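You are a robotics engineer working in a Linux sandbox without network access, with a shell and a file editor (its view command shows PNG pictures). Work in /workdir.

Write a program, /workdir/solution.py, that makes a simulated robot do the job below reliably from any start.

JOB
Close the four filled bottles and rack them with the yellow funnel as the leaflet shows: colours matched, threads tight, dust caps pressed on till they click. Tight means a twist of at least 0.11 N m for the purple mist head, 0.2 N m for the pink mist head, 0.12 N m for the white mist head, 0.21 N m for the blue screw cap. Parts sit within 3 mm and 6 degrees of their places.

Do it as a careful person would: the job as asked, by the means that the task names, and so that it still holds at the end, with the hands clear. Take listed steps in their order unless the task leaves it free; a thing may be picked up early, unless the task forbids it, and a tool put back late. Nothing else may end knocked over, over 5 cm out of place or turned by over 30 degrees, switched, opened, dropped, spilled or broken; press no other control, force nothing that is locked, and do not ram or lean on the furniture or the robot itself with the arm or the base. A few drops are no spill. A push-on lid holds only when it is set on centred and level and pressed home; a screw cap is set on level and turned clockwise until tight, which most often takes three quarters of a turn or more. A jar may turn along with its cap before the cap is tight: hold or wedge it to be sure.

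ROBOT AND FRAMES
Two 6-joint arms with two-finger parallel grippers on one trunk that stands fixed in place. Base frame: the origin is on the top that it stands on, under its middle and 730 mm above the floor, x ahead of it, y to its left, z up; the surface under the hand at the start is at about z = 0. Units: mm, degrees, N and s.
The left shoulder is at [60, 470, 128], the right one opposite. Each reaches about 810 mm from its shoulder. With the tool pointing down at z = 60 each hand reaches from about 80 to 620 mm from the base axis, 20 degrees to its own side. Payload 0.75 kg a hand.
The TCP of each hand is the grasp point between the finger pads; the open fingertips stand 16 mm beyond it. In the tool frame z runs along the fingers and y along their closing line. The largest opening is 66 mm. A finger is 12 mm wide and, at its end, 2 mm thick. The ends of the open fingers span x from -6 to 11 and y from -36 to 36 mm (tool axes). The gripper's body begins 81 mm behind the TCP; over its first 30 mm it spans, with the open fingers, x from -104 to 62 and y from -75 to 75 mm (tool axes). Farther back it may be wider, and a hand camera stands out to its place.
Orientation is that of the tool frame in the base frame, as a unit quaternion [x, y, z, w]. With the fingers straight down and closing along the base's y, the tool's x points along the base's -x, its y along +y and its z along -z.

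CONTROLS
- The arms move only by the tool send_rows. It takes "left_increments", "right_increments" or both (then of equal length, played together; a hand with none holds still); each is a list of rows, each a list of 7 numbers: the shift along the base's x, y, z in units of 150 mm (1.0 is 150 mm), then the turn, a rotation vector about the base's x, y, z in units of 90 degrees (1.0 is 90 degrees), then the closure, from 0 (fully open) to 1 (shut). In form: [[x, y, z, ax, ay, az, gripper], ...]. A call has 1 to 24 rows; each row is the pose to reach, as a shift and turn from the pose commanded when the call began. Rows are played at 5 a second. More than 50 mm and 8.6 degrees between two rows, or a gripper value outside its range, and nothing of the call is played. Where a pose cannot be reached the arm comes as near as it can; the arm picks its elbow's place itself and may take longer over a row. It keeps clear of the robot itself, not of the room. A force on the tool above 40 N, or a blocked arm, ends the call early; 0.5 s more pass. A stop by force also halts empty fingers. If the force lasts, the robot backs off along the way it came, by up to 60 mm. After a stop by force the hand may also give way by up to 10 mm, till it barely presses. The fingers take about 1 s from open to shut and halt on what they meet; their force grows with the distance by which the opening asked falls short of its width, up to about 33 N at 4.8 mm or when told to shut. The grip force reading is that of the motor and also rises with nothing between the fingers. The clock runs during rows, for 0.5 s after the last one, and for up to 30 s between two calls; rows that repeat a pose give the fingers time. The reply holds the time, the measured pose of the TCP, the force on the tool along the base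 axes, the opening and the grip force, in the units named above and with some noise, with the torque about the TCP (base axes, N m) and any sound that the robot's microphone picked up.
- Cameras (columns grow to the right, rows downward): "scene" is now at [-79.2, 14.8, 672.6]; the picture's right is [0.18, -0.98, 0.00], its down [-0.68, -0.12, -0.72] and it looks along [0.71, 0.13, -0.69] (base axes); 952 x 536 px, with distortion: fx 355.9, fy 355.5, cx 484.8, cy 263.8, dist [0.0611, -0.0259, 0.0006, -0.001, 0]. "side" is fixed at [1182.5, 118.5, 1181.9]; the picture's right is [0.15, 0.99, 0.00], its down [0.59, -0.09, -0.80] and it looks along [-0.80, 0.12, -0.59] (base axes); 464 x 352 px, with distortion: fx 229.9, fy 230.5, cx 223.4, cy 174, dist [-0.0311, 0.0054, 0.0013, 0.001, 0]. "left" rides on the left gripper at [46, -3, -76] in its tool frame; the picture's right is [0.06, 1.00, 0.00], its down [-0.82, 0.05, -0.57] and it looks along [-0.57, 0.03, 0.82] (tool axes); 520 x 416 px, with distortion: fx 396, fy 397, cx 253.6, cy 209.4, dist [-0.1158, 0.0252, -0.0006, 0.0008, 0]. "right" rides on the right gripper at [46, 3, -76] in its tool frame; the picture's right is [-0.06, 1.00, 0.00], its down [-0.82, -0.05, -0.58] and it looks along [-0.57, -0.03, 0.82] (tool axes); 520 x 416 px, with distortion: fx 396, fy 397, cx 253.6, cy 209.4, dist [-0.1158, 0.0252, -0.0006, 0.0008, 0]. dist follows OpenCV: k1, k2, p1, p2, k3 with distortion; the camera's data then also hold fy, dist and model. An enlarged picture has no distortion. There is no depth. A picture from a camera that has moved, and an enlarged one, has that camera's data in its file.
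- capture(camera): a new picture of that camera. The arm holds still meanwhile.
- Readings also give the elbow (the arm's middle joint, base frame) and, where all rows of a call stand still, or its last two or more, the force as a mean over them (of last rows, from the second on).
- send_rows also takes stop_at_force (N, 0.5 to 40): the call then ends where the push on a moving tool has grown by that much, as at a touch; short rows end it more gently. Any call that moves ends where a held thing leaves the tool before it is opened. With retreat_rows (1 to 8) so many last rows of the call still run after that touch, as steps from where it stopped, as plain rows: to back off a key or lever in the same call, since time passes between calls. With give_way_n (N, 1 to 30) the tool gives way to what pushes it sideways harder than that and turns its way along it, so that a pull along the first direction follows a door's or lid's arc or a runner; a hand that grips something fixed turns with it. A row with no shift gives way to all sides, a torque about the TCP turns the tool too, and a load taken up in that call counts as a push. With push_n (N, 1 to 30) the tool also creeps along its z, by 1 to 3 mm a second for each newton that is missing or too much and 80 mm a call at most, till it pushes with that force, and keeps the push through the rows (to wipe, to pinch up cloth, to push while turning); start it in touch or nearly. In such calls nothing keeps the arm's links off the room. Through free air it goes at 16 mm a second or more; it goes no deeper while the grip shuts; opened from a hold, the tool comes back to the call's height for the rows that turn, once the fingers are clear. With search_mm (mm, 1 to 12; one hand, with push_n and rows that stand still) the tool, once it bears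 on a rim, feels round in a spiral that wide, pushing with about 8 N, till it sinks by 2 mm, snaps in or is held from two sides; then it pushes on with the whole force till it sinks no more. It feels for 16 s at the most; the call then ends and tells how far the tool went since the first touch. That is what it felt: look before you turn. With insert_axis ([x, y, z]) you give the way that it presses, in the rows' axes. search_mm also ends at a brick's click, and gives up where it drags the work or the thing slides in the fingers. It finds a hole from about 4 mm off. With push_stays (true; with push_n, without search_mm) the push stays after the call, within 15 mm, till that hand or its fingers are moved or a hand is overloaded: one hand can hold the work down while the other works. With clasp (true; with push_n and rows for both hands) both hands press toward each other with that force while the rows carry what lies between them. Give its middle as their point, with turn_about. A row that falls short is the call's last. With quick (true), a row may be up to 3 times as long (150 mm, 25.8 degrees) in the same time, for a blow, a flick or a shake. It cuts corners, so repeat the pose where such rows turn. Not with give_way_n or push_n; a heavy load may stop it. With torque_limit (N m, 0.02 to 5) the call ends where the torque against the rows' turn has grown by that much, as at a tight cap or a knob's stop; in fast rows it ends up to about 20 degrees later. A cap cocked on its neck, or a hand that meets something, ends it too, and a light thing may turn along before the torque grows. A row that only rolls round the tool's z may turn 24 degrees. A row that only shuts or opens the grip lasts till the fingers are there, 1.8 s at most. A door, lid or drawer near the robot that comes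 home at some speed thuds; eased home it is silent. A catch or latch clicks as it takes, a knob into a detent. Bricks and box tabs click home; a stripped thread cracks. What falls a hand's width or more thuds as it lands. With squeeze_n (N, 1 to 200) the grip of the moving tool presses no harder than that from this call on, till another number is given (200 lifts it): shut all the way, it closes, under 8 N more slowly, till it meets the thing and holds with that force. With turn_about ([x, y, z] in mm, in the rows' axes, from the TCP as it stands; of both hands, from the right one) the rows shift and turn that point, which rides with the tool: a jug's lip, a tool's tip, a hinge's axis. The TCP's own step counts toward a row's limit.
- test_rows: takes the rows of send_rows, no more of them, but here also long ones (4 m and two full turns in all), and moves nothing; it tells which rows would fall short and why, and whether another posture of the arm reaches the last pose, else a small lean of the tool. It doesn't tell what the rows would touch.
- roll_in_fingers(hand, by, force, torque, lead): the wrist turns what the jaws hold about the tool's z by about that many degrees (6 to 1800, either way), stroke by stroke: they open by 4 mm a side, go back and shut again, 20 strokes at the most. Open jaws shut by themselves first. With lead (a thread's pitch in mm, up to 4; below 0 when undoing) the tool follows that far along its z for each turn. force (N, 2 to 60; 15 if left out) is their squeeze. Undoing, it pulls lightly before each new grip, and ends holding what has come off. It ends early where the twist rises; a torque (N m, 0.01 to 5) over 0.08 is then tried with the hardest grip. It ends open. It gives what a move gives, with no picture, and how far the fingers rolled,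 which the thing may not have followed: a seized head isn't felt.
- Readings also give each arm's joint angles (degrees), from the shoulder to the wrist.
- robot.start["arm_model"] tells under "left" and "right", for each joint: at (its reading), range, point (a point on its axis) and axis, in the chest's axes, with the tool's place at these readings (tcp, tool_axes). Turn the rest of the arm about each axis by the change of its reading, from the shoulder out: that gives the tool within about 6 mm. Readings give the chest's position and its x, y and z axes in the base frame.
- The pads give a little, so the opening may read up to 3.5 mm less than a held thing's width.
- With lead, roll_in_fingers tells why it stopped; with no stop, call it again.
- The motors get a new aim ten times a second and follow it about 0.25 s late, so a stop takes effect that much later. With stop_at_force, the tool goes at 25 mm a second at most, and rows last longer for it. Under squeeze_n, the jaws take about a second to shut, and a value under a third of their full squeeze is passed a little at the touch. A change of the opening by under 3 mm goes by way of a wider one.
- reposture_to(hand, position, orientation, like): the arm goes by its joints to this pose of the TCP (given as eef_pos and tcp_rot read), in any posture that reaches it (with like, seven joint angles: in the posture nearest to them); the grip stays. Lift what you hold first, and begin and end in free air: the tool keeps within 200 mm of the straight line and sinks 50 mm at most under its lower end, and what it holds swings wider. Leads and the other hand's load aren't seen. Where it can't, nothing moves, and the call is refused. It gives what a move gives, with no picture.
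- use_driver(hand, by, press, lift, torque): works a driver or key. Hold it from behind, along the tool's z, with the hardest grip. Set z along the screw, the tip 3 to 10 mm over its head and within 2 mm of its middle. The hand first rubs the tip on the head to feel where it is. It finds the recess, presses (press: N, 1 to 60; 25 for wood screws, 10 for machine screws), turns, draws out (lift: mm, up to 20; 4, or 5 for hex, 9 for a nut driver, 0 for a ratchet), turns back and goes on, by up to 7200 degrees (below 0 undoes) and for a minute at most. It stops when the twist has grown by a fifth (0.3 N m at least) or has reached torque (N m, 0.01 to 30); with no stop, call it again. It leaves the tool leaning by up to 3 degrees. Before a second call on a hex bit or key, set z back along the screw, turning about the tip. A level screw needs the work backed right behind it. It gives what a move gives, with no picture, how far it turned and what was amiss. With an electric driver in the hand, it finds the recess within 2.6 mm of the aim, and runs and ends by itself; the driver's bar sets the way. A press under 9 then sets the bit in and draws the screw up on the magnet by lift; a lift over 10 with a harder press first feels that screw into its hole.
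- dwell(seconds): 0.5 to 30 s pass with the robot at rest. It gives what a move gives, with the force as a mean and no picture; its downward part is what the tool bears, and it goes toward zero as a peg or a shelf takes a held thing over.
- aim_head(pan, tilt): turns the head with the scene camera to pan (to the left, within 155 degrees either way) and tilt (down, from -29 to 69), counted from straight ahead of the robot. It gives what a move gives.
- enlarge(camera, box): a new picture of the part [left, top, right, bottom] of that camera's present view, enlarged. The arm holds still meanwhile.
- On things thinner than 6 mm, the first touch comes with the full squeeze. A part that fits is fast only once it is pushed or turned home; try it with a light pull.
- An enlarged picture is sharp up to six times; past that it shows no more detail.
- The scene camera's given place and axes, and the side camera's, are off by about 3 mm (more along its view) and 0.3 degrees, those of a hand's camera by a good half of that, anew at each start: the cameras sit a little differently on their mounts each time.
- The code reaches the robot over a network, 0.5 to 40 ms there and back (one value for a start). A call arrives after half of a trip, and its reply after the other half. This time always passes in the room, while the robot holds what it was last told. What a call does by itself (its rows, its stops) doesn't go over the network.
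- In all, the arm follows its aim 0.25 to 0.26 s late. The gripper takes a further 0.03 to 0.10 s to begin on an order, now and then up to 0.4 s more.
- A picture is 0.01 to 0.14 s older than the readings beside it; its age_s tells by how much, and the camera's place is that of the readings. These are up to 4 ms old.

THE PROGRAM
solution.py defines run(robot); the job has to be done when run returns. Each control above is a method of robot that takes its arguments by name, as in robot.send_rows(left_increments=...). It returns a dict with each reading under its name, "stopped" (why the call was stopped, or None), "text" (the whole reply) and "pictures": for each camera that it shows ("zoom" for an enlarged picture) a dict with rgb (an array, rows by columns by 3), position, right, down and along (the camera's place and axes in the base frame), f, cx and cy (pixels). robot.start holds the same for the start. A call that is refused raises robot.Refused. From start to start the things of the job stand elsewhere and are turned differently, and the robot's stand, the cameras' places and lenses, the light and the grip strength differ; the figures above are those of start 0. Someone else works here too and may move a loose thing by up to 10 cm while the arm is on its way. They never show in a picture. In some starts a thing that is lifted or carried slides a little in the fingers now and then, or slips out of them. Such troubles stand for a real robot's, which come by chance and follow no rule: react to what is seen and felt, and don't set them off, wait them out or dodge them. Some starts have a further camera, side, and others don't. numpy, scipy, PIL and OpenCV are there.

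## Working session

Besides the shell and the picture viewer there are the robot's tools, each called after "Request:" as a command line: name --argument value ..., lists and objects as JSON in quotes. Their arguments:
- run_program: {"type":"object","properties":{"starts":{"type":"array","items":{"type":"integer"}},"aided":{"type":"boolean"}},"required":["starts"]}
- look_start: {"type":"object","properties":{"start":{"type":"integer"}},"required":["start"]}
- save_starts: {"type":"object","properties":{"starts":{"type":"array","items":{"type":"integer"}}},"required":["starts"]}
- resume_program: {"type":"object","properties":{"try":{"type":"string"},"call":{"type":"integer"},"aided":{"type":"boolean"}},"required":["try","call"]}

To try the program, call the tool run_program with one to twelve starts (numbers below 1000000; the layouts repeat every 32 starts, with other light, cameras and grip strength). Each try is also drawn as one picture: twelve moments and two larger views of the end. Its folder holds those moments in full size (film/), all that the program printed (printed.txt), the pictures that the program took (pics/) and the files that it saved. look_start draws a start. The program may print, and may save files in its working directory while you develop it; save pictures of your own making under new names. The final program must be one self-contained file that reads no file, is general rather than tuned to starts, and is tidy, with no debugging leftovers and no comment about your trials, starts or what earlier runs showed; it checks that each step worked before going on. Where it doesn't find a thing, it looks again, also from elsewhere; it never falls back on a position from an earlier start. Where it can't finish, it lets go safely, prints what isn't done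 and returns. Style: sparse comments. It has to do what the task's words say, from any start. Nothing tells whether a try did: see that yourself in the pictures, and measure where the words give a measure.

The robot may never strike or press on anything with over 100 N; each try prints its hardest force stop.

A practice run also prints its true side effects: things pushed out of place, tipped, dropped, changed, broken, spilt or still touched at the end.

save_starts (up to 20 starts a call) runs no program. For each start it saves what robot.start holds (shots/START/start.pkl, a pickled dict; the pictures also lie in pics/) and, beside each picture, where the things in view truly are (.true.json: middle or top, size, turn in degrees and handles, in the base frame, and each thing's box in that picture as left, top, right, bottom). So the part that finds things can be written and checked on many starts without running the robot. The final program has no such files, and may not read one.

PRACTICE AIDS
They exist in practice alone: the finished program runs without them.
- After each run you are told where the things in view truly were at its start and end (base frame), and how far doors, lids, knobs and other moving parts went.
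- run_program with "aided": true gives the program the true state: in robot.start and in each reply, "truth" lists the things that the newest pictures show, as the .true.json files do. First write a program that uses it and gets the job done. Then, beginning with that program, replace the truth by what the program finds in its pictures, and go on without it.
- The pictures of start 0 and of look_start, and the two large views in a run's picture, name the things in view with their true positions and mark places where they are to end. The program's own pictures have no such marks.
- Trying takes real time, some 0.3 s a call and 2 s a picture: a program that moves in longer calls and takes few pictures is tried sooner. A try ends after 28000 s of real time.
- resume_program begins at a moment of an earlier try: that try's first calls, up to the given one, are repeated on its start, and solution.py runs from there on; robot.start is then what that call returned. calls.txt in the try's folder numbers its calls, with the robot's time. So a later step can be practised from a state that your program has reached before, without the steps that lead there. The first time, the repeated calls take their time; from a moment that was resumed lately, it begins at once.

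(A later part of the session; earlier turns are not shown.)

```bash
cd /workdir && cat src/00_head.py src/10_arm.py src/30_bot.py
```

```text
"""Racks and closes four bottles in the leaflet's order. Units: mm, radians, N."""
import collections
import itertools

import cv2
import numpy as np
from scipy.linalg import eigh
from scipy.sparse.csgraph import dijkstra
from scipy.spatial import cKDTree
from scipy.spatial.transform import Rotation

UP = np.array([0.0, 0.0, 1.0])
DOWN = np.diag([-1.0, 1.0, -1.0])
rad = np.radians


class Trouble(Exception):
    """A step did not work."""


class Lost(Trouble):
    """A part is not where it should be."""


def norm(v):
    return np.linalg.norm(v, axis=-1)


def unit(v):
    v = np.asarray(v, float)
    return v / (norm(v)[..., None] + 1e-12)


def vec(*v):
    return np.array(v, float)


def flip(R):
    return np.swapaxes(R, -1, -2)


def apply(R, v):
    return (R @ np.asarray(v, float)[..., None])[..., 0]


def turn(w):
    w = np.array(w, float)
    return Rotation.from_rotvec(w.reshape(-1, 3)).as_matrix().reshape(w.shape + (3,))


def turn_of(R):
    return Rotation.from_matrix(R.reshape(-1, 3, 3)).as_rotvec().reshape(R.shape[:-1])


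def about(axis, angle):
    angle = np.asarray(angle, float)
    i, j = (axis + 1) % 3, (axis + 2) % 3
    R = np.zeros(angle.shape + (3, 3))
    R[..., axis, axis] = 1
    R[..., i, i] = R[..., j, j] = np.cos(angle)
    R[..., j, i] = np.sin(angle)
    R[..., i, j] = -R[..., j, i]
    return R


def swing(a, b):
    """The least rotation that takes direction a to direction b."""
    w = np.cross(a, b)
    return turn(unit(w) * np.arctan2(norm(w), np.sum(a * b, -1))[..., None])


def angle_between(a, b):
    return np.degrees(np.arccos(np.clip(np.sum(unit(a) * unit(b), -1), -1, 1)))


# ---------------------------------------------------------------- arms

JOINTS = [0, 1, 3, 4, 5, 6]
# Expected size of each error: joint zeros, sag, camera place and turn, shoulder place and tilt, links.
ERROR_SIZE = np.r_[rad([2, 2, 2, 4, 3, 4]), rad([0.15, 0.3, 1, 1]), [1.5] * 3, rad([0.2] * 3),
                   8, 8, 1, rad([0.2, 0.2]), 0.5, 0.5]
STIFFNESS = vec(4, 5.8, 4.2, 2.5, 3, 0.25) / rad(1)


class Arm:
    """Kinematics of one arm, with the errors of its readings learnt from its camera."""

    def __init__(self, name, start):
        self.name = name
        model = start["arm_model"][name]
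        point, axis = np.array(model["point"])[JOINTS], np.array(model["axis"])[JOINTS]
        at = rad(model["at"])[JOINTS]
        self.shoulder = point[1] + start["chest position"]
        self.upper = np.linalg.norm(point[2] - point[1])
        self.fore = np.linalg.norm(point[4] - point[2])
        self.hand = np.linalg.norm(model["tcp"] - point[4])
        self.crank = np.arccos((point[2] - point[1])[2] / self.upper)
        self.crank *= np.sign(np.cross(UP, point[2] - point[1]) @ axis[1])
        self.crank -= at[1]
        self.limits = rad(model["range"])[JOINTS]
        self.errors = np.zeros(len(ERROR_SIZE))
        self.doubt = np.diag(ERROR_SIZE ** 2)
        self.sightings = []
        self.mounts = []
        self.closure = 0.0
        self.stickiness, self.heading = np.ones(6), np.zeros(6)
        self.read(start)
        self.sense_command()
        self.held = self.hold = self.grip = None
        self.note_mount(start["pictures"][name])

    def read(self, reply):
        self.read_p = np.array(reply[self.name + "_eef_pos"], float)
        self.read_R = Rotation.from_quat(reply[self.name + "_tcp_rot"]).as_matrix()
        self.q = self.solve(self.read_p, self.read_R)[0]
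        self.gap = reply[self.name + "_finger_gap"]
        self.force = vec(*reply[self.name + "_wrist_force"])
        self.torque = vec(*reply[self.name + "_torque"])

    def sense_command(self):
        """Reckons what the motors are aiming at from how hard they work."""
        self.command = self.q - self.give(self.q)[1] - self.strain(self.q, self.force, self.torque)

    def note_mount(self, picture):
        axes = np.array([picture["right"], picture["down"], picture["along"]]).T
        self.mounts.append((self.read_R.T @ (picture["position"] - self.read_p), self.read_R.T @ axes))
        self.mount_p = np.mean([m[0] for m in self.mounts], 0)
        self.mount_R = Rotation.from_matrix([m[1] for m in self.mounts]).mean().as_matrix()

    def chain(self, q, longer=np.zeros(2)):
        """Tool place and axes, elbow, wrist and the six joint axes for ideal joints."""
        R0 = about(2, q[..., 0])
        upper = apply(R0 @ about(1, q[..., 1] + self.crank), UP) * (self.upper + longer[..., :1])
        R2 = R0 @ about(1, q[..., 1] + q[..., 2])
        elbow = self.shoulder + upper
        wrist = elbow + R2[..., 2] * (self.fore + longer[..., 1:])
        R3 = R2 @ about(2, q[..., 3])
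        R = R3 @ about(1, q[..., 4]) @ about(2, q[..., 5])
        axes = np.stack([R0[..., 2], R0[..., 1], R0[..., 1], R2[..., 2], R3[..., 1], R[..., 2]], -2)
        return wrist + R[..., 2] * self.hand, R, elbow, wrist, axes

    def solve(self, p, R):
        """Ideal joints for a tool pose, and how far (radians) they stay inside their limits."""
        w = p - R[..., 2] * self.hand - self.shoulder
        reach = (np.sum(w * w, -1) - self.upper ** 2 - self.fore ** 2) / (2 * self.upper * self.fore)
        bend = np.arccos(np.clip(reach, -1, 1))
        q0 = np.arctan2(w[..., 1], w[..., 0])
        q1 = (np.arctan2(norm(w[..., :2]), w[..., 2]) - self.crank
              - np.arctan2(self.fore * np.sin(bend), self.upper + self.fore * np.cos(bend)))
        q2 = bend + self.crank
        M = flip(about(2, q0) @ about(1, q1 + q2)) @ R
        q = np.stack([q0, q1, q2, np.arctan2(M[..., 1, 2], M[..., 0, 2]),
                      np.arccos(np.clip(M[..., 2, 2], -1, 1)), np.arctan2(M[..., 2, 1], -M[..., 2, 0])], -1)
        room = np.minimum(q - self.limits[:, 0], self.limits[:, 1] - q).min(-1)
        return q, np.minimum(np.minimum(room, q[..., 4] - rad(15)), bend - rad(14))

    def moments(self, q):
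        """Rough gravity torques on shoulder, elbow, forearm roll and wrist."""
        p, R, elbow, wrist, axes = self.chain(q)
        weights = [(8, (self.shoulder + elbow) / 2), (8.5, (elbow + wrist) / 2), (8.5, p + apply(R, [0, 0, -100]))]
        out = []
        for j, pivot, first in (1, self.shoulder, 0), (2, elbow, 1), (3, wrist, 2), (4, wrist, 2):
            out.append(sum(w * np.sum(np.cross(UP, c - pivot) * axes[..., j, :], -1) for w, c in weights[first:]))
        return np.stack(out, -1) / 1000

    def give(self, q):
        """How far each joint sticks behind its command, and how far it droops."""
        load = np.insert(self.moments(q), [0, 4], 0, -1)
        stick = vec(0.18, 0.5, 0.42, 0.13, 0.21, 0.2) + vec(0, 0.09, 0, 0.1, 0, 0) * np.abs(load)
        return rad(stick * self.stickiness), rad(vec(0, 0.155, 0.08, 0.45, 0.1, 0) * load)

    def strain(self, q, force, torque=np.zeros(3)):
        """How far the commands must lie beyond the joints for the tool to push like this."""
        p, _, elbow, wrist, axes = self.chain(q)
        pivots = np.stack(np.broadcast_arrays(self.shoulder, self.shoulder, elbow, wrist, wrist, wrist), -2)
        return np.sum(axes * (np.cross(p[..., None, :] - pivots, force) / 1000 + torque), -1) / STIFFNESS

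    def true(self, q, errors=None):
        """Where the tool really is when the joints read q."""
        e = self.errors if errors is None else errors
        sag = np.insert(e[..., 6:10] * (self.moments(q) - [4.5, 3.5, 0, 0]), [0, 4], 0, -1)
        p, R = self.chain(q + e[..., :6] + sag, e[..., 21:23])[:2]
        lean = turn(np.insert(e[..., 19:21], 2, 0, -1))
        return self.shoulder + e[..., 16:19] + apply(lean, p - self.shoulder), lean @ R

    def camera(self, q, errors=None):
        e = self.errors if errors is None else errors
        p, R = self.true(q, e)
        return p + apply(R, self.mount_p + e[..., 10:13]), R @ turn(e[..., 13:16]) @ self.mount_R

    def pose(self):
        return self.true(self.q)

    def joints_for(self, p, R):
        """Readings at which the tool really is at this pose, and the room left to the limits."""
        aim_p, aim_R = p, R
        for _ in range(4):
            q, room = self.solve(aim_p, aim_R)
            got_p, got_R = self.true(q)
            aim_p, aim_R = self.chain(q)[:2]
            aim_p, aim_R = aim_p + p - got_p, R @ flip(got_R) @ aim_R
        q, room = self.solve(aim_p, aim_R)
        return q, np.where(norm(self.true(q)[0] - p) < 1, room, -1)

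    def camera_slopes(self, q):
        steps = np.diag(ERROR_SIZE * 1e-2)[:, None]
        p, R = self.camera(q)
        dp, dR = self.camera(q, self.errors + steps)
        slopes = np.concatenate([dp - p, turn_of(dR @ flip(R))], -1) / (ERROR_SIZE * 1e-2)[:, None, None]
        return p, R, slopes.transpose(1, 2, 0)

    def camera_doubt(self):
        J = self.camera_slopes(self.q[None])[2][0]
        return J @ self.doubt @ J.T

    def learn(self, p, R, information):
        """Refits the errors with one more measured camera pose."""
        slop = np.diag([0.3 ** 2] * 3 + [rad(0.06) ** 2] * 3)
        weight = np.linalg.solve(np.eye(6) + information @ slop, information)
        self.sightings.append((self.q, p, R, weight))
        q, seen_p, seen_R, weights = (np.array(v) for v in zip(*self.sightings))
        prior = np.diag(ERROR_SIZE ** -2.0)
        for step in range(5):
            p, R, J = self.camera_slopes(q)
            miss = np.concatenate([seen_p - p, turn_of(seen_R @ flip(R))], -1)
            misfit = np.einsum("ni,nij,nj->n", miss, weights, miss)
            if step < 2:
                misfit[-1] = 0
            JW = flip(J) @ (weights / (1 + misfit / 20)[:, None, None])
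            self.doubt = np.linalg.inv((JW @ J).sum(0) + prior)
            self.errors = self.errors + self.doubt @ (apply(JW, miss).sum(0) - prior @ self.errors)


# ---------------------------------------------------------------- moving

LEVERS = vec(450, 450, 330, 200, 200, 70)


def line(p0, R0, p1, R1, step=8.0):
    w = turn_of(R1 @ R0.T)
    k = np.linspace(0, 1, int(max(norm(p1 - p0) / step, norm(w) / rad(step / 3))) + 2)[1:, None]
    return p0 + (p1 - p0) * k, turn(w * k) @ R0


def joint_line(a, b, step=15.0):
    return a + (b - a) * np.linspace(0, 1, int(norm((b - a) * LEVERS) / step) + 2)[1:, None]


class Mover:
    """The robot's controls in terms of true poses, and paths that keep clear of what is known."""

    def __init__(self, robot):
        self.robot = robot
        self.reply = robot.start
        self.left, self.right = self.arms = [Arm(name, robot.start) for name in ("left", "right")]
        self.rack, self.board, self.leaflet = make_rack(), make_board(), make_leaflet()
        self.fixtures = [self.rack, self.board]
        self.furniture = [post(0, 0, 55, 700)] + [post(*arm.shoulder[:2], r, h) for arm in self.arms
                                                  for r, h in ((110, 45), (62, 150))]
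        self.wanted = [Part(name, shape) for name, shape in WANTED]
        self.parts = {part.name: part for part in self.wanted + [Part(name, shape) for name, shape in BYSTANDERS]}
        self.done = set()
        self.casts = {}
        self.heard = ""
        self.random = np.random.default_rng(0)

    def call(self, control, **arguments):
        reply = getattr(self.robot, control)(**arguments)
        self.reply = {**self.reply, **reply}
        for arm in self.arms:
            arm.read(self.reply)
            if arm.held:
                self.carry_along(arm)
        self.heard += reply["text"]
        return reply

    def carry_along(self, arm):
        p, R = arm.pose()
        arm.held.p, arm.held.axis = p + R @ arm.grip[0], R @ arm.grip[1]

    def other(self, arm):
        return self.left if arm is self.right else self.right

    def send(self, arm, commands, **options):
        """Plays joint commands as rows; gives the reason for a stop, if any."""
        for part in np.array_split(np.array(commands), -(-len(commands) // 24)):
            p0, R0 = arm.chain(arm.command)[:2]
            p, R = arm.chain(part)[:2]
            w = turn_of(R @ R0.T)
            for k in range(1, len(w)):
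                other_way = w[k] - 2 * np.pi * unit(w[k])
                if norm(other_way - w[k - 1]) < norm(w[k] - w[k - 1]):
                    w[k] = other_way
            rows = np.c_[(p - p0) / 150, w / (np.pi / 2), np.full(len(p), arm.closure)]
            stopped = self.call("send_rows", **{arm.name + "_increments": rows.tolist()}, **options)["stopped"]
            arm.command = part[-1]
            if stopped:
                arm.sense_command()
            if arm.held and (arm.gap < 4 or "left the tool" in str(stopped)):
                part, arm.held = arm.held, None
                raise Lost("the %s has slipped out of the fingers" % part.name)
            if stopped:
                return stopped
        return None

    def follow(self, arm, path, speed=200.0, rest=True, free=True, **options):
        """Moves along joint readings, leading each joint by its friction; at rest the lead is taken back."""
        path = np.vstack([arm.q, path])
        stick, droop = arm.give(path)
        lead, run = [np.clip((arm.command + droop[0] - arm.q) / stick[0], -0.99, 0.99)], np.zeros(6)
        for change in np.diff(path, axis=0):
            run = np.where(run * change < 0, change, run + change)
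            lead.append(np.where(np.abs(run) * LEVERS > 0.3, np.sign(run), lead[-1]))
        commands = path + lead * stick - droop
        commands[0] = arm.command
        p, R = arm.chain(commands)[:2]
        cost = np.maximum(norm(np.diff(p, axis=0)) / min(speed / 5, 45),
                          norm(turn_of(R[1:] @ flip(R[:-1]))) / rad(min(2 + speed / 25, 8)))
        along = np.r_[0, np.cumsum(cost + 1e-6)]
        count = int(np.ceil(along[-1]))
        marks = np.linspace(0, 1, count + 1)[1:] if count < 3 else np.arange(0.5, count + 1).clip(0, count) / count
        rows = list(np.array([np.interp(marks * along[-1], along, c) for c in commands.T]).T)
        if rest:
            rows += [rows[-1], rows[-1] - lead[-1] * stick[-1]]
        stopped = self.send(arm, rows, **options)
        if free and not stopped and (not rest or abs(arm.force[2]) < 5):
            moved = np.abs(lead[-1]) == 1
            short = (path[-1] - arm.q) * lead[-1]
            if rest and np.abs(path - path[0]).max() < rad(8):
                turned = moved & (lead[-1] * arm.heading < 0)
                arm.stickiness = np.clip(arm.stickiness + turned * (0.15 * short / stick[-1]).clip(-0.1, 0.1), 0.6, 1.6)
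            arm.command = arm.command - moved * short * lead[-1]
            arm.heading = np.where(moved, lead[-1], arm.heading)
        return stopped

    def straight(self, arm, p, R, speed=120.0, **options):
        path, room = arm.joints_for(*line(*arm.pose(), p, R))
        if room[-1] < 0 or np.abs(np.diff(np.vstack([arm.q, path]), axis=0)).max() > rad(25):
            raise Trouble("the %s hand cannot move straight there" % arm.name)
        return self.follow(arm, path, speed, **options)

    def glide(self, arm, p, R, speed=120.0, **options):
        """A straight move that should meet nothing."""
        stopped = self.straight(arm, p, R, speed, **options)
        if stopped:
            raise Trouble("the %s hand was stopped: %s" % (arm.name, stopped))

    def settle(self, arm, p, R, within=0.8, tries=4, beyond=np.zeros(3)):
        """Corrects the pose with the fewest joints, till the tool's point 'beyond' is within the tolerance."""
        for _ in range(tries):
            now_p, now_R = arm.pose()
            miss = np.r_[p - now_p + (R - now_R) @ beyond, turn_of(R @ now_R.T) * 50]
            if norm(miss[:3]) < within and norm(miss[3:]) < 1:
                break
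            near_p, near_R = arm.true(arm.q + np.diag(1 / LEVERS))
            J = np.c_[near_p - now_p + (near_R - now_R) @ beyond, turn_of(near_R @ now_R.T) * 50].T
            used = vec(*itertools.product((0, 1), repeat=6))[1:]
            steps = apply(np.linalg.pinv(J * used[:, None], 1e-3), miss)
            cost = norm(steps @ J.T - miss) ** 2 + used @ vec(0.15, 0.3, 0.2, 0.1, 0.1, 0.02) + 0.01 * norm(steps) ** 2
            self.follow(arm, [arm.q + steps[cost.argmin()] / LEVERS])

    def bear(self, arm, push, q=None, rows=2):
        """Has the tool push with this force (none: relax) where it is, or at the readings q."""
        arm.sense_command()
        q = arm.q if q is None else q
        aim = q - arm.give(q)[1] + arm.strain(q, push)
        ramp = arm.command + (aim - arm.command) * np.linspace(0, 1, rows + 1)[1:, None]
        return self.send(arm, list(ramp) + [aim])

    def roll(self, arm, to, step=22.0, sink=0.0, **options):
        """Turns the last joint to an angle (degrees) while the tool sinks along its axis."""
        p, R = arm.chain(arm.q)[:2]
        change = arm.solve(p + R[:, 2] * sink, R)[0] - arm.q
        change[5] = rad(to) - arm.command[5]
        k = np.linspace(0, 1, int(abs(change[5]) / rad(step)) + 2)[1:, None]
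        return self.send(arm, arm.command + change * k, **options)

    def fingers(self, arm, gap, **options):
        arm.closure = float(np.clip(1 - gap / 66, 0, 1))
        self.send(arm, [arm.command], **options)

    def placed(self):
        return [part for part in self.parts.values() if part.p is not None]

    def obstacles(self, arm, skip=()):
        other = self.other(arm)
        known = self.fixtures + [self.leaflet] + self.furniture + self.placed()
        return [k for k in known if k not in skip and k is not arm.held] + [Balls(*arm_balls(other, other.q, other.gap))]

    def hand_room(self, arm, q, gap, obstacles):
        X, radii = arm_balls(arm, q, gap)
        return np.minimum(clearance(X, radii, obstacles), arm_room(X))

    def load_room(self, arm, q, obstacles):
        p, R = arm.true(q)
        skin = arm.held.shape.skin @ frame(arm.grip[1]).T + arm.grip[0]
        return clearance(p[..., None, :] + skin @ flip(R), 0, obstacles)

    def route(self, arm, goal):
        """A clear way through joint space, on which a held bottle stays upright."""
        obstacles = self.obstacles(arm)
        gap = max(arm.gap, 66 * (1 - arm.closure))
        ends = np.array([arm.q, goal])
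        end_p, end_R = arm.true(ends)

        def room(q):
            free = self.hand_room(arm, q, gap, obstacles)
            if arm.held is None:
                return free
            tilt, allowed = (angle_between(apply(R, arm.grip[1]), UP) for R in (arm.true(q)[1], end_R))
            spills = (arm.held.shape.height > 50) & (tilt > max(15, allowed.max() + 2))
            return np.where(spills, -9, np.minimum(free, self.load_room(arm, q, obstacles)))

        end_room = room(ends)
        for want, count in (22, 300), (14, 700), (7, 1500):
            nodes = self.waypoints(arm, ends, count)
            nodes = np.vstack([ends, nodes[room(nodes) > want][:count // 4]])
            cost = norm((nodes[:, None] - nodes) * LEVERS) + 80
            clear = np.eye(len(nodes), dtype=bool)
            for _ in range(count // 2):
                length, after = dijkstra(cost, indices=1, return_predecessors=True)
                if length[0] > 1e5:
                    break
                way = [0]
                while way[-1] != 1:
                    way.append(after[way[-1]])
                for a, b in zip(way, way[1:]):
                    if not clear[a, b]:
                        q = joint_line(nodes[a], nodes[b], want + 4)
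                        needed = end_room - 1 + 0.15 * norm(arm.true(q)[0][:, None] - end_p)
                        clear[a, b] = (room(q) >= np.minimum(needed.min(1), want)).all()
                        if not clear[a, b]:
                            cost[a, b] = cost[b, a] = 1e6
                            break
                else:
                    return nodes[way]
        raise Trouble("no clear way for the %s hand" % arm.name)

    def waypoints(self, arm, ends, count):
        k = self.random.uniform(-0.2, 1.2, (count, 1)).clip(0, 1)
        p, R = arm.true(ends[0] + (ends[1] - ends[0]) * k)
        spread = self.random.uniform(0.1, 1, (count, 1))
        p = p + self.random.normal((0, 0, 70), (90, 90, 60), (count, 3)) * spread
        if arm.held is not None and arm.held.shape.height > 50:
            R = swing(apply(R, arm.grip[1]), UP) @ R
        R = turn(self.random.normal(0, (0.15, 0.15, 0.5), (count, 3)) * spread) @ R
        q, room = arm.joints_for(p, R)
        return q[room > 0]

    def travel(self, arm, goal, rest=True):
        way = self.route(arm, goal)
        for k in range(1, len(way)):
            stopped = self.follow(arm, joint_line(arm.q, way[k]), 220, rest and k == len(way) - 1)
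            if stopped:
                raise Trouble("the %s hand was stopped on its way: %s" % (arm.name, stopped))

    def parking(self, arm):
        return arm.shoulder + vec(220, np.sign(arm.shoulder[1]) * 30, 200)

    def park(self, arm):
        p = self.parking(arm)
        if norm(arm.pose()[0] - p) > 40:
            self.travel(arm, arm.joints_for(p, DOWN)[0], rest=False)
```

```bash
cd /workdir && cat src/25_parts.py src/40_look.py
```

```text
# ---------------------------------------------------------------- the parts and the room they take

def frame(axis):
    return swing(UP, axis + vec(1e-9, 0, 0))


PLAIN, OWN, LIQUID = range(3)


class Shape:
    """A solid of revolution, described by cylinders that enclose it (radius, from, to), its walls
    (from, to, both radii, paint) and its rims (height, radius, rounding, which end, paint)."""

    def __init__(self, stack, walls=(), rims=(), opaque=False, tilts=(0,), middle=None):
        self.stack, self.opaque, self.tilts = stack, opaque, tilts
        self.radius, _, self.height = np.max(stack, 0)
        self.middle = middle or self.height / 2
        around = about(2, np.arange(12) * np.pi / 6)[:, :, 0]
        self.skin = np.concatenate([around * r + UP * z for r, z0, z1 in stack
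                                    for z in np.linspace(z0, z1, int((z1 - z0) / 18) + 2)])
        step = 1.5 + self.radius / 10
        marks, slopes, discs = [], [], []
        for z0, z1, r0, r1, paint in walls:
            count = int(np.hypot(z1 - z0, r1 - r0) / step) + 1
            slopes.append(unit(vec(z1 - z0, r0 - r1)))
            discs += list(np.linspace((r0, z0), (r1, z1), 3))
            marks += [(r0 + (r1 - r0) * k, z0 + (z1 - z0) * k, 0, side, *slopes[-1], 0, paint)
                      for side in (-1, 1) for k in (np.arange(count) + 0.5) / count]
        for z, r, rounding, end, paint in rims:
            slope = slopes[np.argmin([abs(wall[int(end > 0)] - z) for wall in walls])]
            marks += [(r - rounding, z - end * rounding, rounding, a, *slope, end, paint)
                      for a in np.linspace(0, 2 * np.pi, int(6.3 * r / step), False)]
        self.marks, self.discs = vec(*marks), vec(*discs).T

    def contour(self, p, axis, eye, which=slice(None)):
        """Points of the edges seen from the eye, their outward directions, their weights and their paints."""
        r, z, rounding, angle, out, up, end, paint = self.marks[which].T
        height = np.sum((eye - p) * axis, -1)[..., None]
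        toward = eye - p - axis * height + 1e-6
        far, rim = norm(toward)[..., None], end != 0
        grazing = (r - up * (height - z) / out) / far
        angle = np.where(rim, angle, angle * np.arccos(grazing.clip(-1, 1)))
        cos, sin = np.cos(angle), np.sin(angle)
        radial = np.stack([cos, sin, 0 * cos], -1)
        X = radial * r[:, None] + UP * z[:, None]
        sight = np.stack([far, 0 * far, height], -1) - X
        normal = radial * out[:, None] + UP * up[:, None]
        along = np.where(rim[:, None], radial[..., [1, 0, 2]] * (-1, 1, 0), UP * out[:, None] - radial * up[:, None])
        across = np.cross(along, unit(sight))
        wall_seen, end_seen = np.sum(normal * sight, -1) > 0, end * sight[..., 2] > 0
        crease = rim & wall_seen & end_seen
        shown = np.where(rounding > 5, wall_seen != end_seen, wall_seen | end_seen & (self.opaque | (z > self.height - 1)))
        weight = norm(across) * np.where(rim, shown, np.abs(grazing) < 1)
        outward = normal * ~(crease & (not self.opaque))[..., None] + UP * end[:, None]
        across = unit(across) * np.sign(np.sum(across * outward, -1))[..., None]
        X = X + np.where(crease[..., None], unit(outward), across) * rounding[:, None]
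        paint = np.broadcast_to(paint, weight.shape)
        if self.opaque:
            t = (self.discs[1] - z[:, None]) / (sight[..., 2:] + 1e-9)
            x, y = ((X + across * 0.8)[..., k, None] + sight[..., k, None] * t for k in (0, 1))
            covered = x * x + y * y < self.discs[0] ** 2
            weight = weight * ~(covered & (t > 0) & (np.abs(self.discs[1] - z[:, None]) > 2)).any(-1)
            paint = paint * ~(crease | covered.any(-1))
        axes = np.stack([unit(toward), np.cross(axis, unit(toward)), axis + 0 * toward], -2)
        return p[..., None, :] + X @ axes, across @ axes, weight, paint.astype(int)


def bottle(radius, band, shoulder, rounding, collar, neck, height, hem=OWN):
    wide = radius + 0.2
    walls = [(2, band[0], radius, radius, LIQUID), (*band, wide, wide, OWN),
             (band[1], shoulder, radius, radius, PLAIN), (collar + 2, height, neck, neck, PLAIN)]
    rims = [(0, radius, radius / 7, -1, LIQUID), (band[0], wide, 0, -1, hem), (band[1], wide, 0, 1, hem),
            (shoulder + rounding, radius, rounding, 1, PLAIN), (height, neck, 0, 1, PLAIN)]
    return Shape([(radius, 0, collar - 3), (neck + 1, collar - 3, height)], walls, rims, False, (0, 35, 90), height / 3)


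def cap(radius, foot, height, stack=(), tilts=(0, 25, 90)):
    return Shape([*stack, (radius, foot, height)], [(foot, height, radius, radius, OWN)],
                 [(foot, radius, 0, -1, OWN), (height, radius, 0.7, 1, OWN)], True, tilts, (foot + height) / 2)


def mist_head(foot, stem, tilts):
    walls = [(foot + z0, foot + z1, r, r, OWN) for z0, z1, r in ((0, 13.9, 10.5), (14, 19.8, 8.4), (20, 32.7, 6))]
    rims = [(foot, 10.5, 0, -1, OWN)] + [(z, r, 0.8, 1, OWN) for _, z, r, _, _ in walls]
    return Shape([(stem, 0, foot), (10.5, foot, foot + 14), (8.4, foot + 14, foot + 33)], walls, rims, True, tilts, foot + 14)


SLIM = bottle(16, (45.3, 62.7), 69, 8, 78.5, 8.8, 92)
STOUT = bottle(19.1, (45.8, 63.3), 70, 9, 80.5, 8.8, 94)
REFILL = bottle(26.8, (38, 84), 104, 21, 126, 10.8, 140, PLAIN)
FUNNEL = Shape([(5.9, 0, 26), (15, 26, 40), (26, 40, 60)],
               [(0, 24, 5.1, 5.9, OWN), (24, 54, 5.9, 26, OWN), (54, 60, 26, 26, OWN)], [(60, 26, 0, 1, OWN)],
               True, (0, 68, 180), 50)
HEAD = mist_head(72, 1.5, (85,))
DUST_CAP = cap(9.5, 0, 22)
SCREW_CAP = cap(12.8, 0, 15)
SPARE_SPRAYER = mist_head(81, 19, (0,))
SUPPLY_BOTTLE = cap(13, 143, 163, [(32, 0, 143)], (0,))
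PLAIN_SHAPES = FUNNEL, HEAD, DUST_CAP, SCREW_CAP
COLOURS = "purple", "pink", "white"
WANTED = [("refill bottle", REFILL), ("purple-banded bottle", SLIM), ("pink-banded bottle", SLIM),
          ("white-banded bottle", STOUT), ("yellow funnel", FUNNEL), ("blue screw cap", SCREW_CAP),
          *[(colour + " mist head", HEAD) for colour in COLOURS], *[(colour + " dust cap", DUST_CAP) for colour in COLOURS]]
BYSTANDERS = [("green-capped supply", SUPPLY_BOTTLE),
              *[(colour + " spare sprayer", SPARE_SPRAYER) for colour in COLOURS + ("green", "blue")]]


class Part:
    """A loose thing; p is the middle of its foot, and its axis points to its top."""

    def __init__(self, name, shape, p=None, axis=UP):
        self.name, self.shape, self.p, self.axis = name, shape, p, axis
        self.colour = name.split()[0].split("-")[0].replace("refill", "label")
        self.merit = 0.0

    def moved(self, p, axis):
        return Part(self.name, self.shape, p, axis)

    def at(self, height):
        return self.p + self.axis * height

    def middle(self):
        return self.at(self.shape.middle)

    def distance(self, X):
        X = X - self.p
        along = X @ self.axis
        out = np.sqrt(np.maximum(np.sum(X * X, -1) - along ** 2, 0))
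        gaps = [(out - r, np.maximum(z0 - along, along - z1)) for r, z0, z1 in self.shape.stack]
        return np.min([np.hypot(np.maximum(a, 0), np.maximum(b, 0)) + np.minimum(np.maximum(a, b), 0)
                       for a, b in gaps], 0)

    def hides(self, X, eye, margin=0.0):
        R = frame(self.axis)
        x, y, z = np.moveaxis((X - self.p) @ R, -1, 0)
        dx, dy, dz = np.moveaxis((eye - X) @ R + 1e-9, -1, 0)
        nearest = -(x * dx + y * dy) / (dx * dx + dy * dy)
        hidden = np.zeros(x.shape, bool)
        for r, z0, z1 in self.shape.stack:
            a, b = ((z0 - margin - z) / dz).clip(0, 1), ((z1 + margin - z) / dz).clip(0, 1)
            t = np.clip(nearest, np.minimum(a, b), np.maximum(a, b))
            hidden |= (a != b) & (np.hypot(x + dx * t, y + dy * t) < r + margin)
        return hidden

    def bounds(self):
        ends = np.array([self.p, self.at(self.shape.height)])
        return ends.min(0) - self.shape.radius, ends.max(0) + self.shape.radius


def post(x, y, radius, height):
    return Part("post", Shape([(radius, 0, height)]), vec(x, y, 0))


# Cross-sections of a finger along the tool's z: from x, to x, thickness.
FINGER = vec((16, -6, 6, 2.5), (0, -11, 10, 7), (-20, -18, 14, 14), (-45, -27, 20, 24), (-62, -27, 20, 27),
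             (-80, -18, 18, 30))
# Balls that cover the gripper's body and cameras: x, y, z, radius.
PALM = vec(*[(x, y, -89, 13) for x in (-13, 10) for y in np.linspace(-63, 63, 9)], (-83, 0, -114, 30),
           (-48, 0, -125, 22), (48, 0, -82, 16), (0, 0, -125, 36), (0, 0, -160, 36), (0, 0, -200, 38))
TIP_POINTS = 36


def finger_points(gap):
    out = []
    for z in 16, 8, -1, -10, -20, -32, -45, -62, -78:
        x0, x1, thick = (np.interp(-z, -FINGER[:, 0], FINGER[:, k]) for k in (1, 2, 3))
        out += [(x, side * (gap / 2 + y), z) for x in (x0, (x0 + x1) / 2, x1) for y in (0, thick) for side in (-1, 1)]
    return vec(*out)


def arm_balls(arm, q, gap):
    """Centres and radii of balls that cover an arm, fingers first."""
    own = np.vstack([finger_points(gap), PALM[:, :3]])
    p, R = arm.true(q)
    wrist = p - R[..., 2] * arm.hand
    elbow = arm.chain(q + arm.errors[:6])[2]
    k = np.linspace(0.14, 1, 7)[:, None]
    links = [wrist[..., None, :] + (elbow - wrist)[..., None, :] * k,
             elbow[..., None, :] + (arm.shoulder - elbow)[..., None, :] * k[:4]]
    radii = np.r_[np.zeros(len(own) - len(PALM)), PALM[:, 3], 34, 32, 32, 32, 36, 42, 46, [42] * 4]
    return np.concatenate([p[..., None, :] + own @ flip(R)] + links, -2), radii


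def arm_room(X):
    """How clear the balls of an arm are of its own forearm and of the table's ends."""
    camera = (norm(X[..., -17, None, :] - X[..., -11:-7, :]).min(-1) - 52) * 3
    return np.minimum(camera, 640 - np.abs(X[..., 1]).max(-1))


class Balls:
    def __init__(self, centres, radii):
        self.centres, self.radii = centres, radii
        self.tree = cKDTree(centres)

    def bounds(self):
        return self.centres.min(0) - 45, self.centres.max(0) + 45

    def distance(self, X):
        gaps, nearest = self.tree.query(X, 6, distance_upper_bound=140)
        return (gaps - np.r_[self.radii, 0][nearest]).min(-1)


def clearance(X, radii, obstacles, most=30.0, table=True):
    """Least distance, up to 'most', from each set of balls to the obstacles and the table."""
    flat = X.reshape(-1, 3)
    radii = np.broadcast_to(radii, X.shape[:-1]).reshape(-1)
    gap = np.minimum(flat[:, 2] - radii, most) if table else np.full(len(flat), most)
    x, y, z = np.ascontiguousarray(flat.T)
    reach = radii + most
    for obstacle in obstacles:
        lo, hi = obstacle.bounds()
        near = np.flatnonzero((z - reach < hi[2]) & (y - reach < hi[1]) & (y + reach > lo[1]))
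        near = near[(x[near] - reach[near] < hi[0]) & (x[near] + reach[near] > lo[0])]
        if len(near):
            gap[near] = np.minimum(gap[near], obstacle.distance(flat[near]) - radii[near])
    return gap.reshape(X.shape[:-1]).min(-1)


# ---------------------------------------------------------------- looking

BALL = unit(list(itertools.product((-1, -0.5, 0.5, 1), repeat=3)))


def block_fingers(view, arm):
    p, R = arm.pose()
    corners = vec((8, -1.5, 18), (-8, -1.5, 18), (8, 5, 18), (14, -1.5, -25), (-16, -1.5, -25), (14, 22, -25),
                  (16, -1.5, -55), (-25, -1.5, -55), (16, 30, -55)) + (0, arm.gap / 2, 0)
    along = np.linspace(0, 1, 6)[:, None, None, None]
    for side in -1, 1:
        view.block(p + ((corners[:, None] * along + corners * (1 - along)) * (1, side, 1)) @ R.T)


def block_arm(view, arm):
    centres, radii = arm_balls(arm, arm.q, arm.gap)
    fingers = centres[radii == 0]
    groups = [fingers[side::2, None] + BALL * 3 for side in (0, 1)]
    groups += [centres[k] + BALL * (radii[k] * 1.15 + 5) for k in np.flatnonzero(radii)]
    for points in groups:
        if ((points - view.p) @ view.R[:, 2]).min() > 20:
            view.block(points)


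class Looker(Mover):
    def hidden(self, X, eye, skip=()):
        """Which points lie behind something known."""
        hidden = np.zeros(X.shape[:-1], bool)
        for fixture in self.fixtures + [self.leaflet]:
            hidden |= fixture.hides(X, eye, -1.5)
        for part in self.placed():
            if part not in skip:
                hidden |= part.hides(X, eye, 1.5)
        return hidden

    def balance(self, view, camera):
        """Gives the view its tones: brightness, redness and blueness, measured against the mat."""
        X = vec(*[self.board.point(x, y, 8) for x in range(-65, 66, 10) for y in range(-210, 211, 15)])
        u = view.pixel(X)
        u = u[view.sees(u) & ~self.hidden(X, view.p)]
        tones = np.log(view.soft + 6) @ np.array([[1 / 3, 1, 0], [1 / 3, -1, -1], [1 / 3, 0, 1]], "f4")
        if len(u) > 150 or camera not in self.casts:
            self.casts[camera] = np.nanmedian(sample(tones, u), 0)
        view.tones = tones - self.casts[camera]

    def look(self, arm):
        """A picture by a hand's camera, placed by the landmarks that it shows."""
        picture = self.call("capture", camera=arm.name)["pictures"][arm.name]
        arm.note_mount(picture)
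        view = View(picture)
        view.p, view.R = view.expected = arm.camera(arm.q)
        block_fingers(view, arm)
        block_arm(view, self.other(arm))
        edges = np.concatenate([f.edges for f in self.fixtures])
        edges = edges[~self.hidden(edges[:, 0], view.p)]
        doubt = arm.camera_doubt() * 2 + np.diag([1.0] * 3 + [rad(0.25) ** 2] * 3)
        unsure = np.sqrt(np.diag(doubt)[3:].max()) * view.f[0] > 8
        fits = []
        for R in likely_turns(view, edges) if unsure else [view.R]:
            view.p, view.R = view.expected[0], R
            fits.append(locate_camera(view, edges, doubt, (12, 9, 6, 4, 3, 2)) + (view.p, view.R))
        information, fitting, seen, share, p, R = max(fits, key=lambda fit: fit[1] * (fit[3] + 0.3))
        view.fit = fitting, seen, share, False  # DEV
        if (fitting > 30 and share > 0.15) if unsure else fitting > max(15, seen / 2):
            view.fit = fitting, seen, share, True  # DEV
            arm.learn(p, R, information)
        view.p, view.R = arm.camera(arm.q)
        self.balance(view, arm.name)
        return view

    def zoom(self, arm, view, centre, width):
        """An enlarged picture of about this width (mm) round a point of a view that was just taken."""
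        half = np.clip(view.scale(centre) * width / 2, view.size[0] / 12, view.size[0] / 2 - 1)
        half = half * view.size / view.size[0]
        middle = np.clip(view.pixel(centre), half, view.size - half)
        box = [int(v) for v in np.r_[middle - half, middle + half]]
        camera = arm.name if arm else "scene"
        zoomed = View(self.call("enlarge", camera=camera, box=box)["pictures"]["zoom"])
        zoomed.p, zoomed.R = view.p, view.R
        for other in self.arms:
            (block_fingers if other is arm else block_arm)(zoomed, other)
        self.balance(zoomed, camera)
        return zoomed

    def vantage(self, arm, target, distance, way=UP):
        """Brings a hand's camera to where it sees the target from about this direction."""
        ways = unit(unit(way) + self.random.normal(0, 0.25, (16, 1, 3)) * np.linspace(0, 1.5, 16)[:, None, None])
        R = frame(ways) @ about(2, rad(np.arange(0, 360, 15))) @ DOWN @ frame(unit(arm.mount_R @ (0, -0.2, 1))).T
        eyes = target + ways * distance
        q, room = arm.joints_for(eyes - R @ arm.mount_p, R)
        cost = norm((q - arm.q) * LEVERS) + 20 * angle_between(ways, way) + 4 * angle_between(R[..., 2], -UP)
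        hidden = vec(*[any(f.hides(target + UP * 9, eye) for f in self.fixtures) for eye in eyes[:, 0]])
        usable = room > rad(3)
        q, cost = q[usable], (cost + 2000 * hidden[:, None])[usable]
        clear = self.hand_room(arm, q, 66, self.obstacles(arm)) > 25
        if not clear.any():
            raise Trouble("the %s hand cannot look there" % arm.name)
        self.travel(arm, q[clear][cost[clear].argmin()])

    def overview(self, centre, width):
        return self.zoom(None, self.scene, centre, width)

    def find_fixtures(self):
        self.call("aim_head", pan=-15, tilt=55)
        self.call("dwell", seconds=0.5)
        scene = self.scene = View(self.call("capture", camera="scene")["pictures"]["scene"])
        for fixture in self.fixtures:
            self.find_fixture(scene, fixture, range(100, 600, 8))
        view = self.overview((self.rack.p + self.board.p) / 2 + (20, 0, 20), 800)
        fit_fixtures(view, self.fixtures, (10, 6, 3, 2, 2), 1)
        scene.p, scene.R = view.p, view.R
        scene.grey = cv2.morphologyEx(scene.grey, cv2.MORPH_CLOSE, np.ones((5, 5)))
        self.find_fixture(scene, self.leaflet, range(300, 700, 8))

    def find_fixture(self, view, fixture, xs):
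        fits = []
        for pose in search_fixture(view, fixture, xs, range(-450, 450, 8)):
            fixture.place(pose)
            fits.append((fit_fixtures(view, [fixture], (7, 7, 5, 3, 2), 0.01)[0], fixture.pose))
        share, pose = max(fits, key=lambda fit: fit[0])
        fixture.place(pose)
        if share < 0.3:
            raise Trouble("the rack, the stand or the leaflet is not in view")
```

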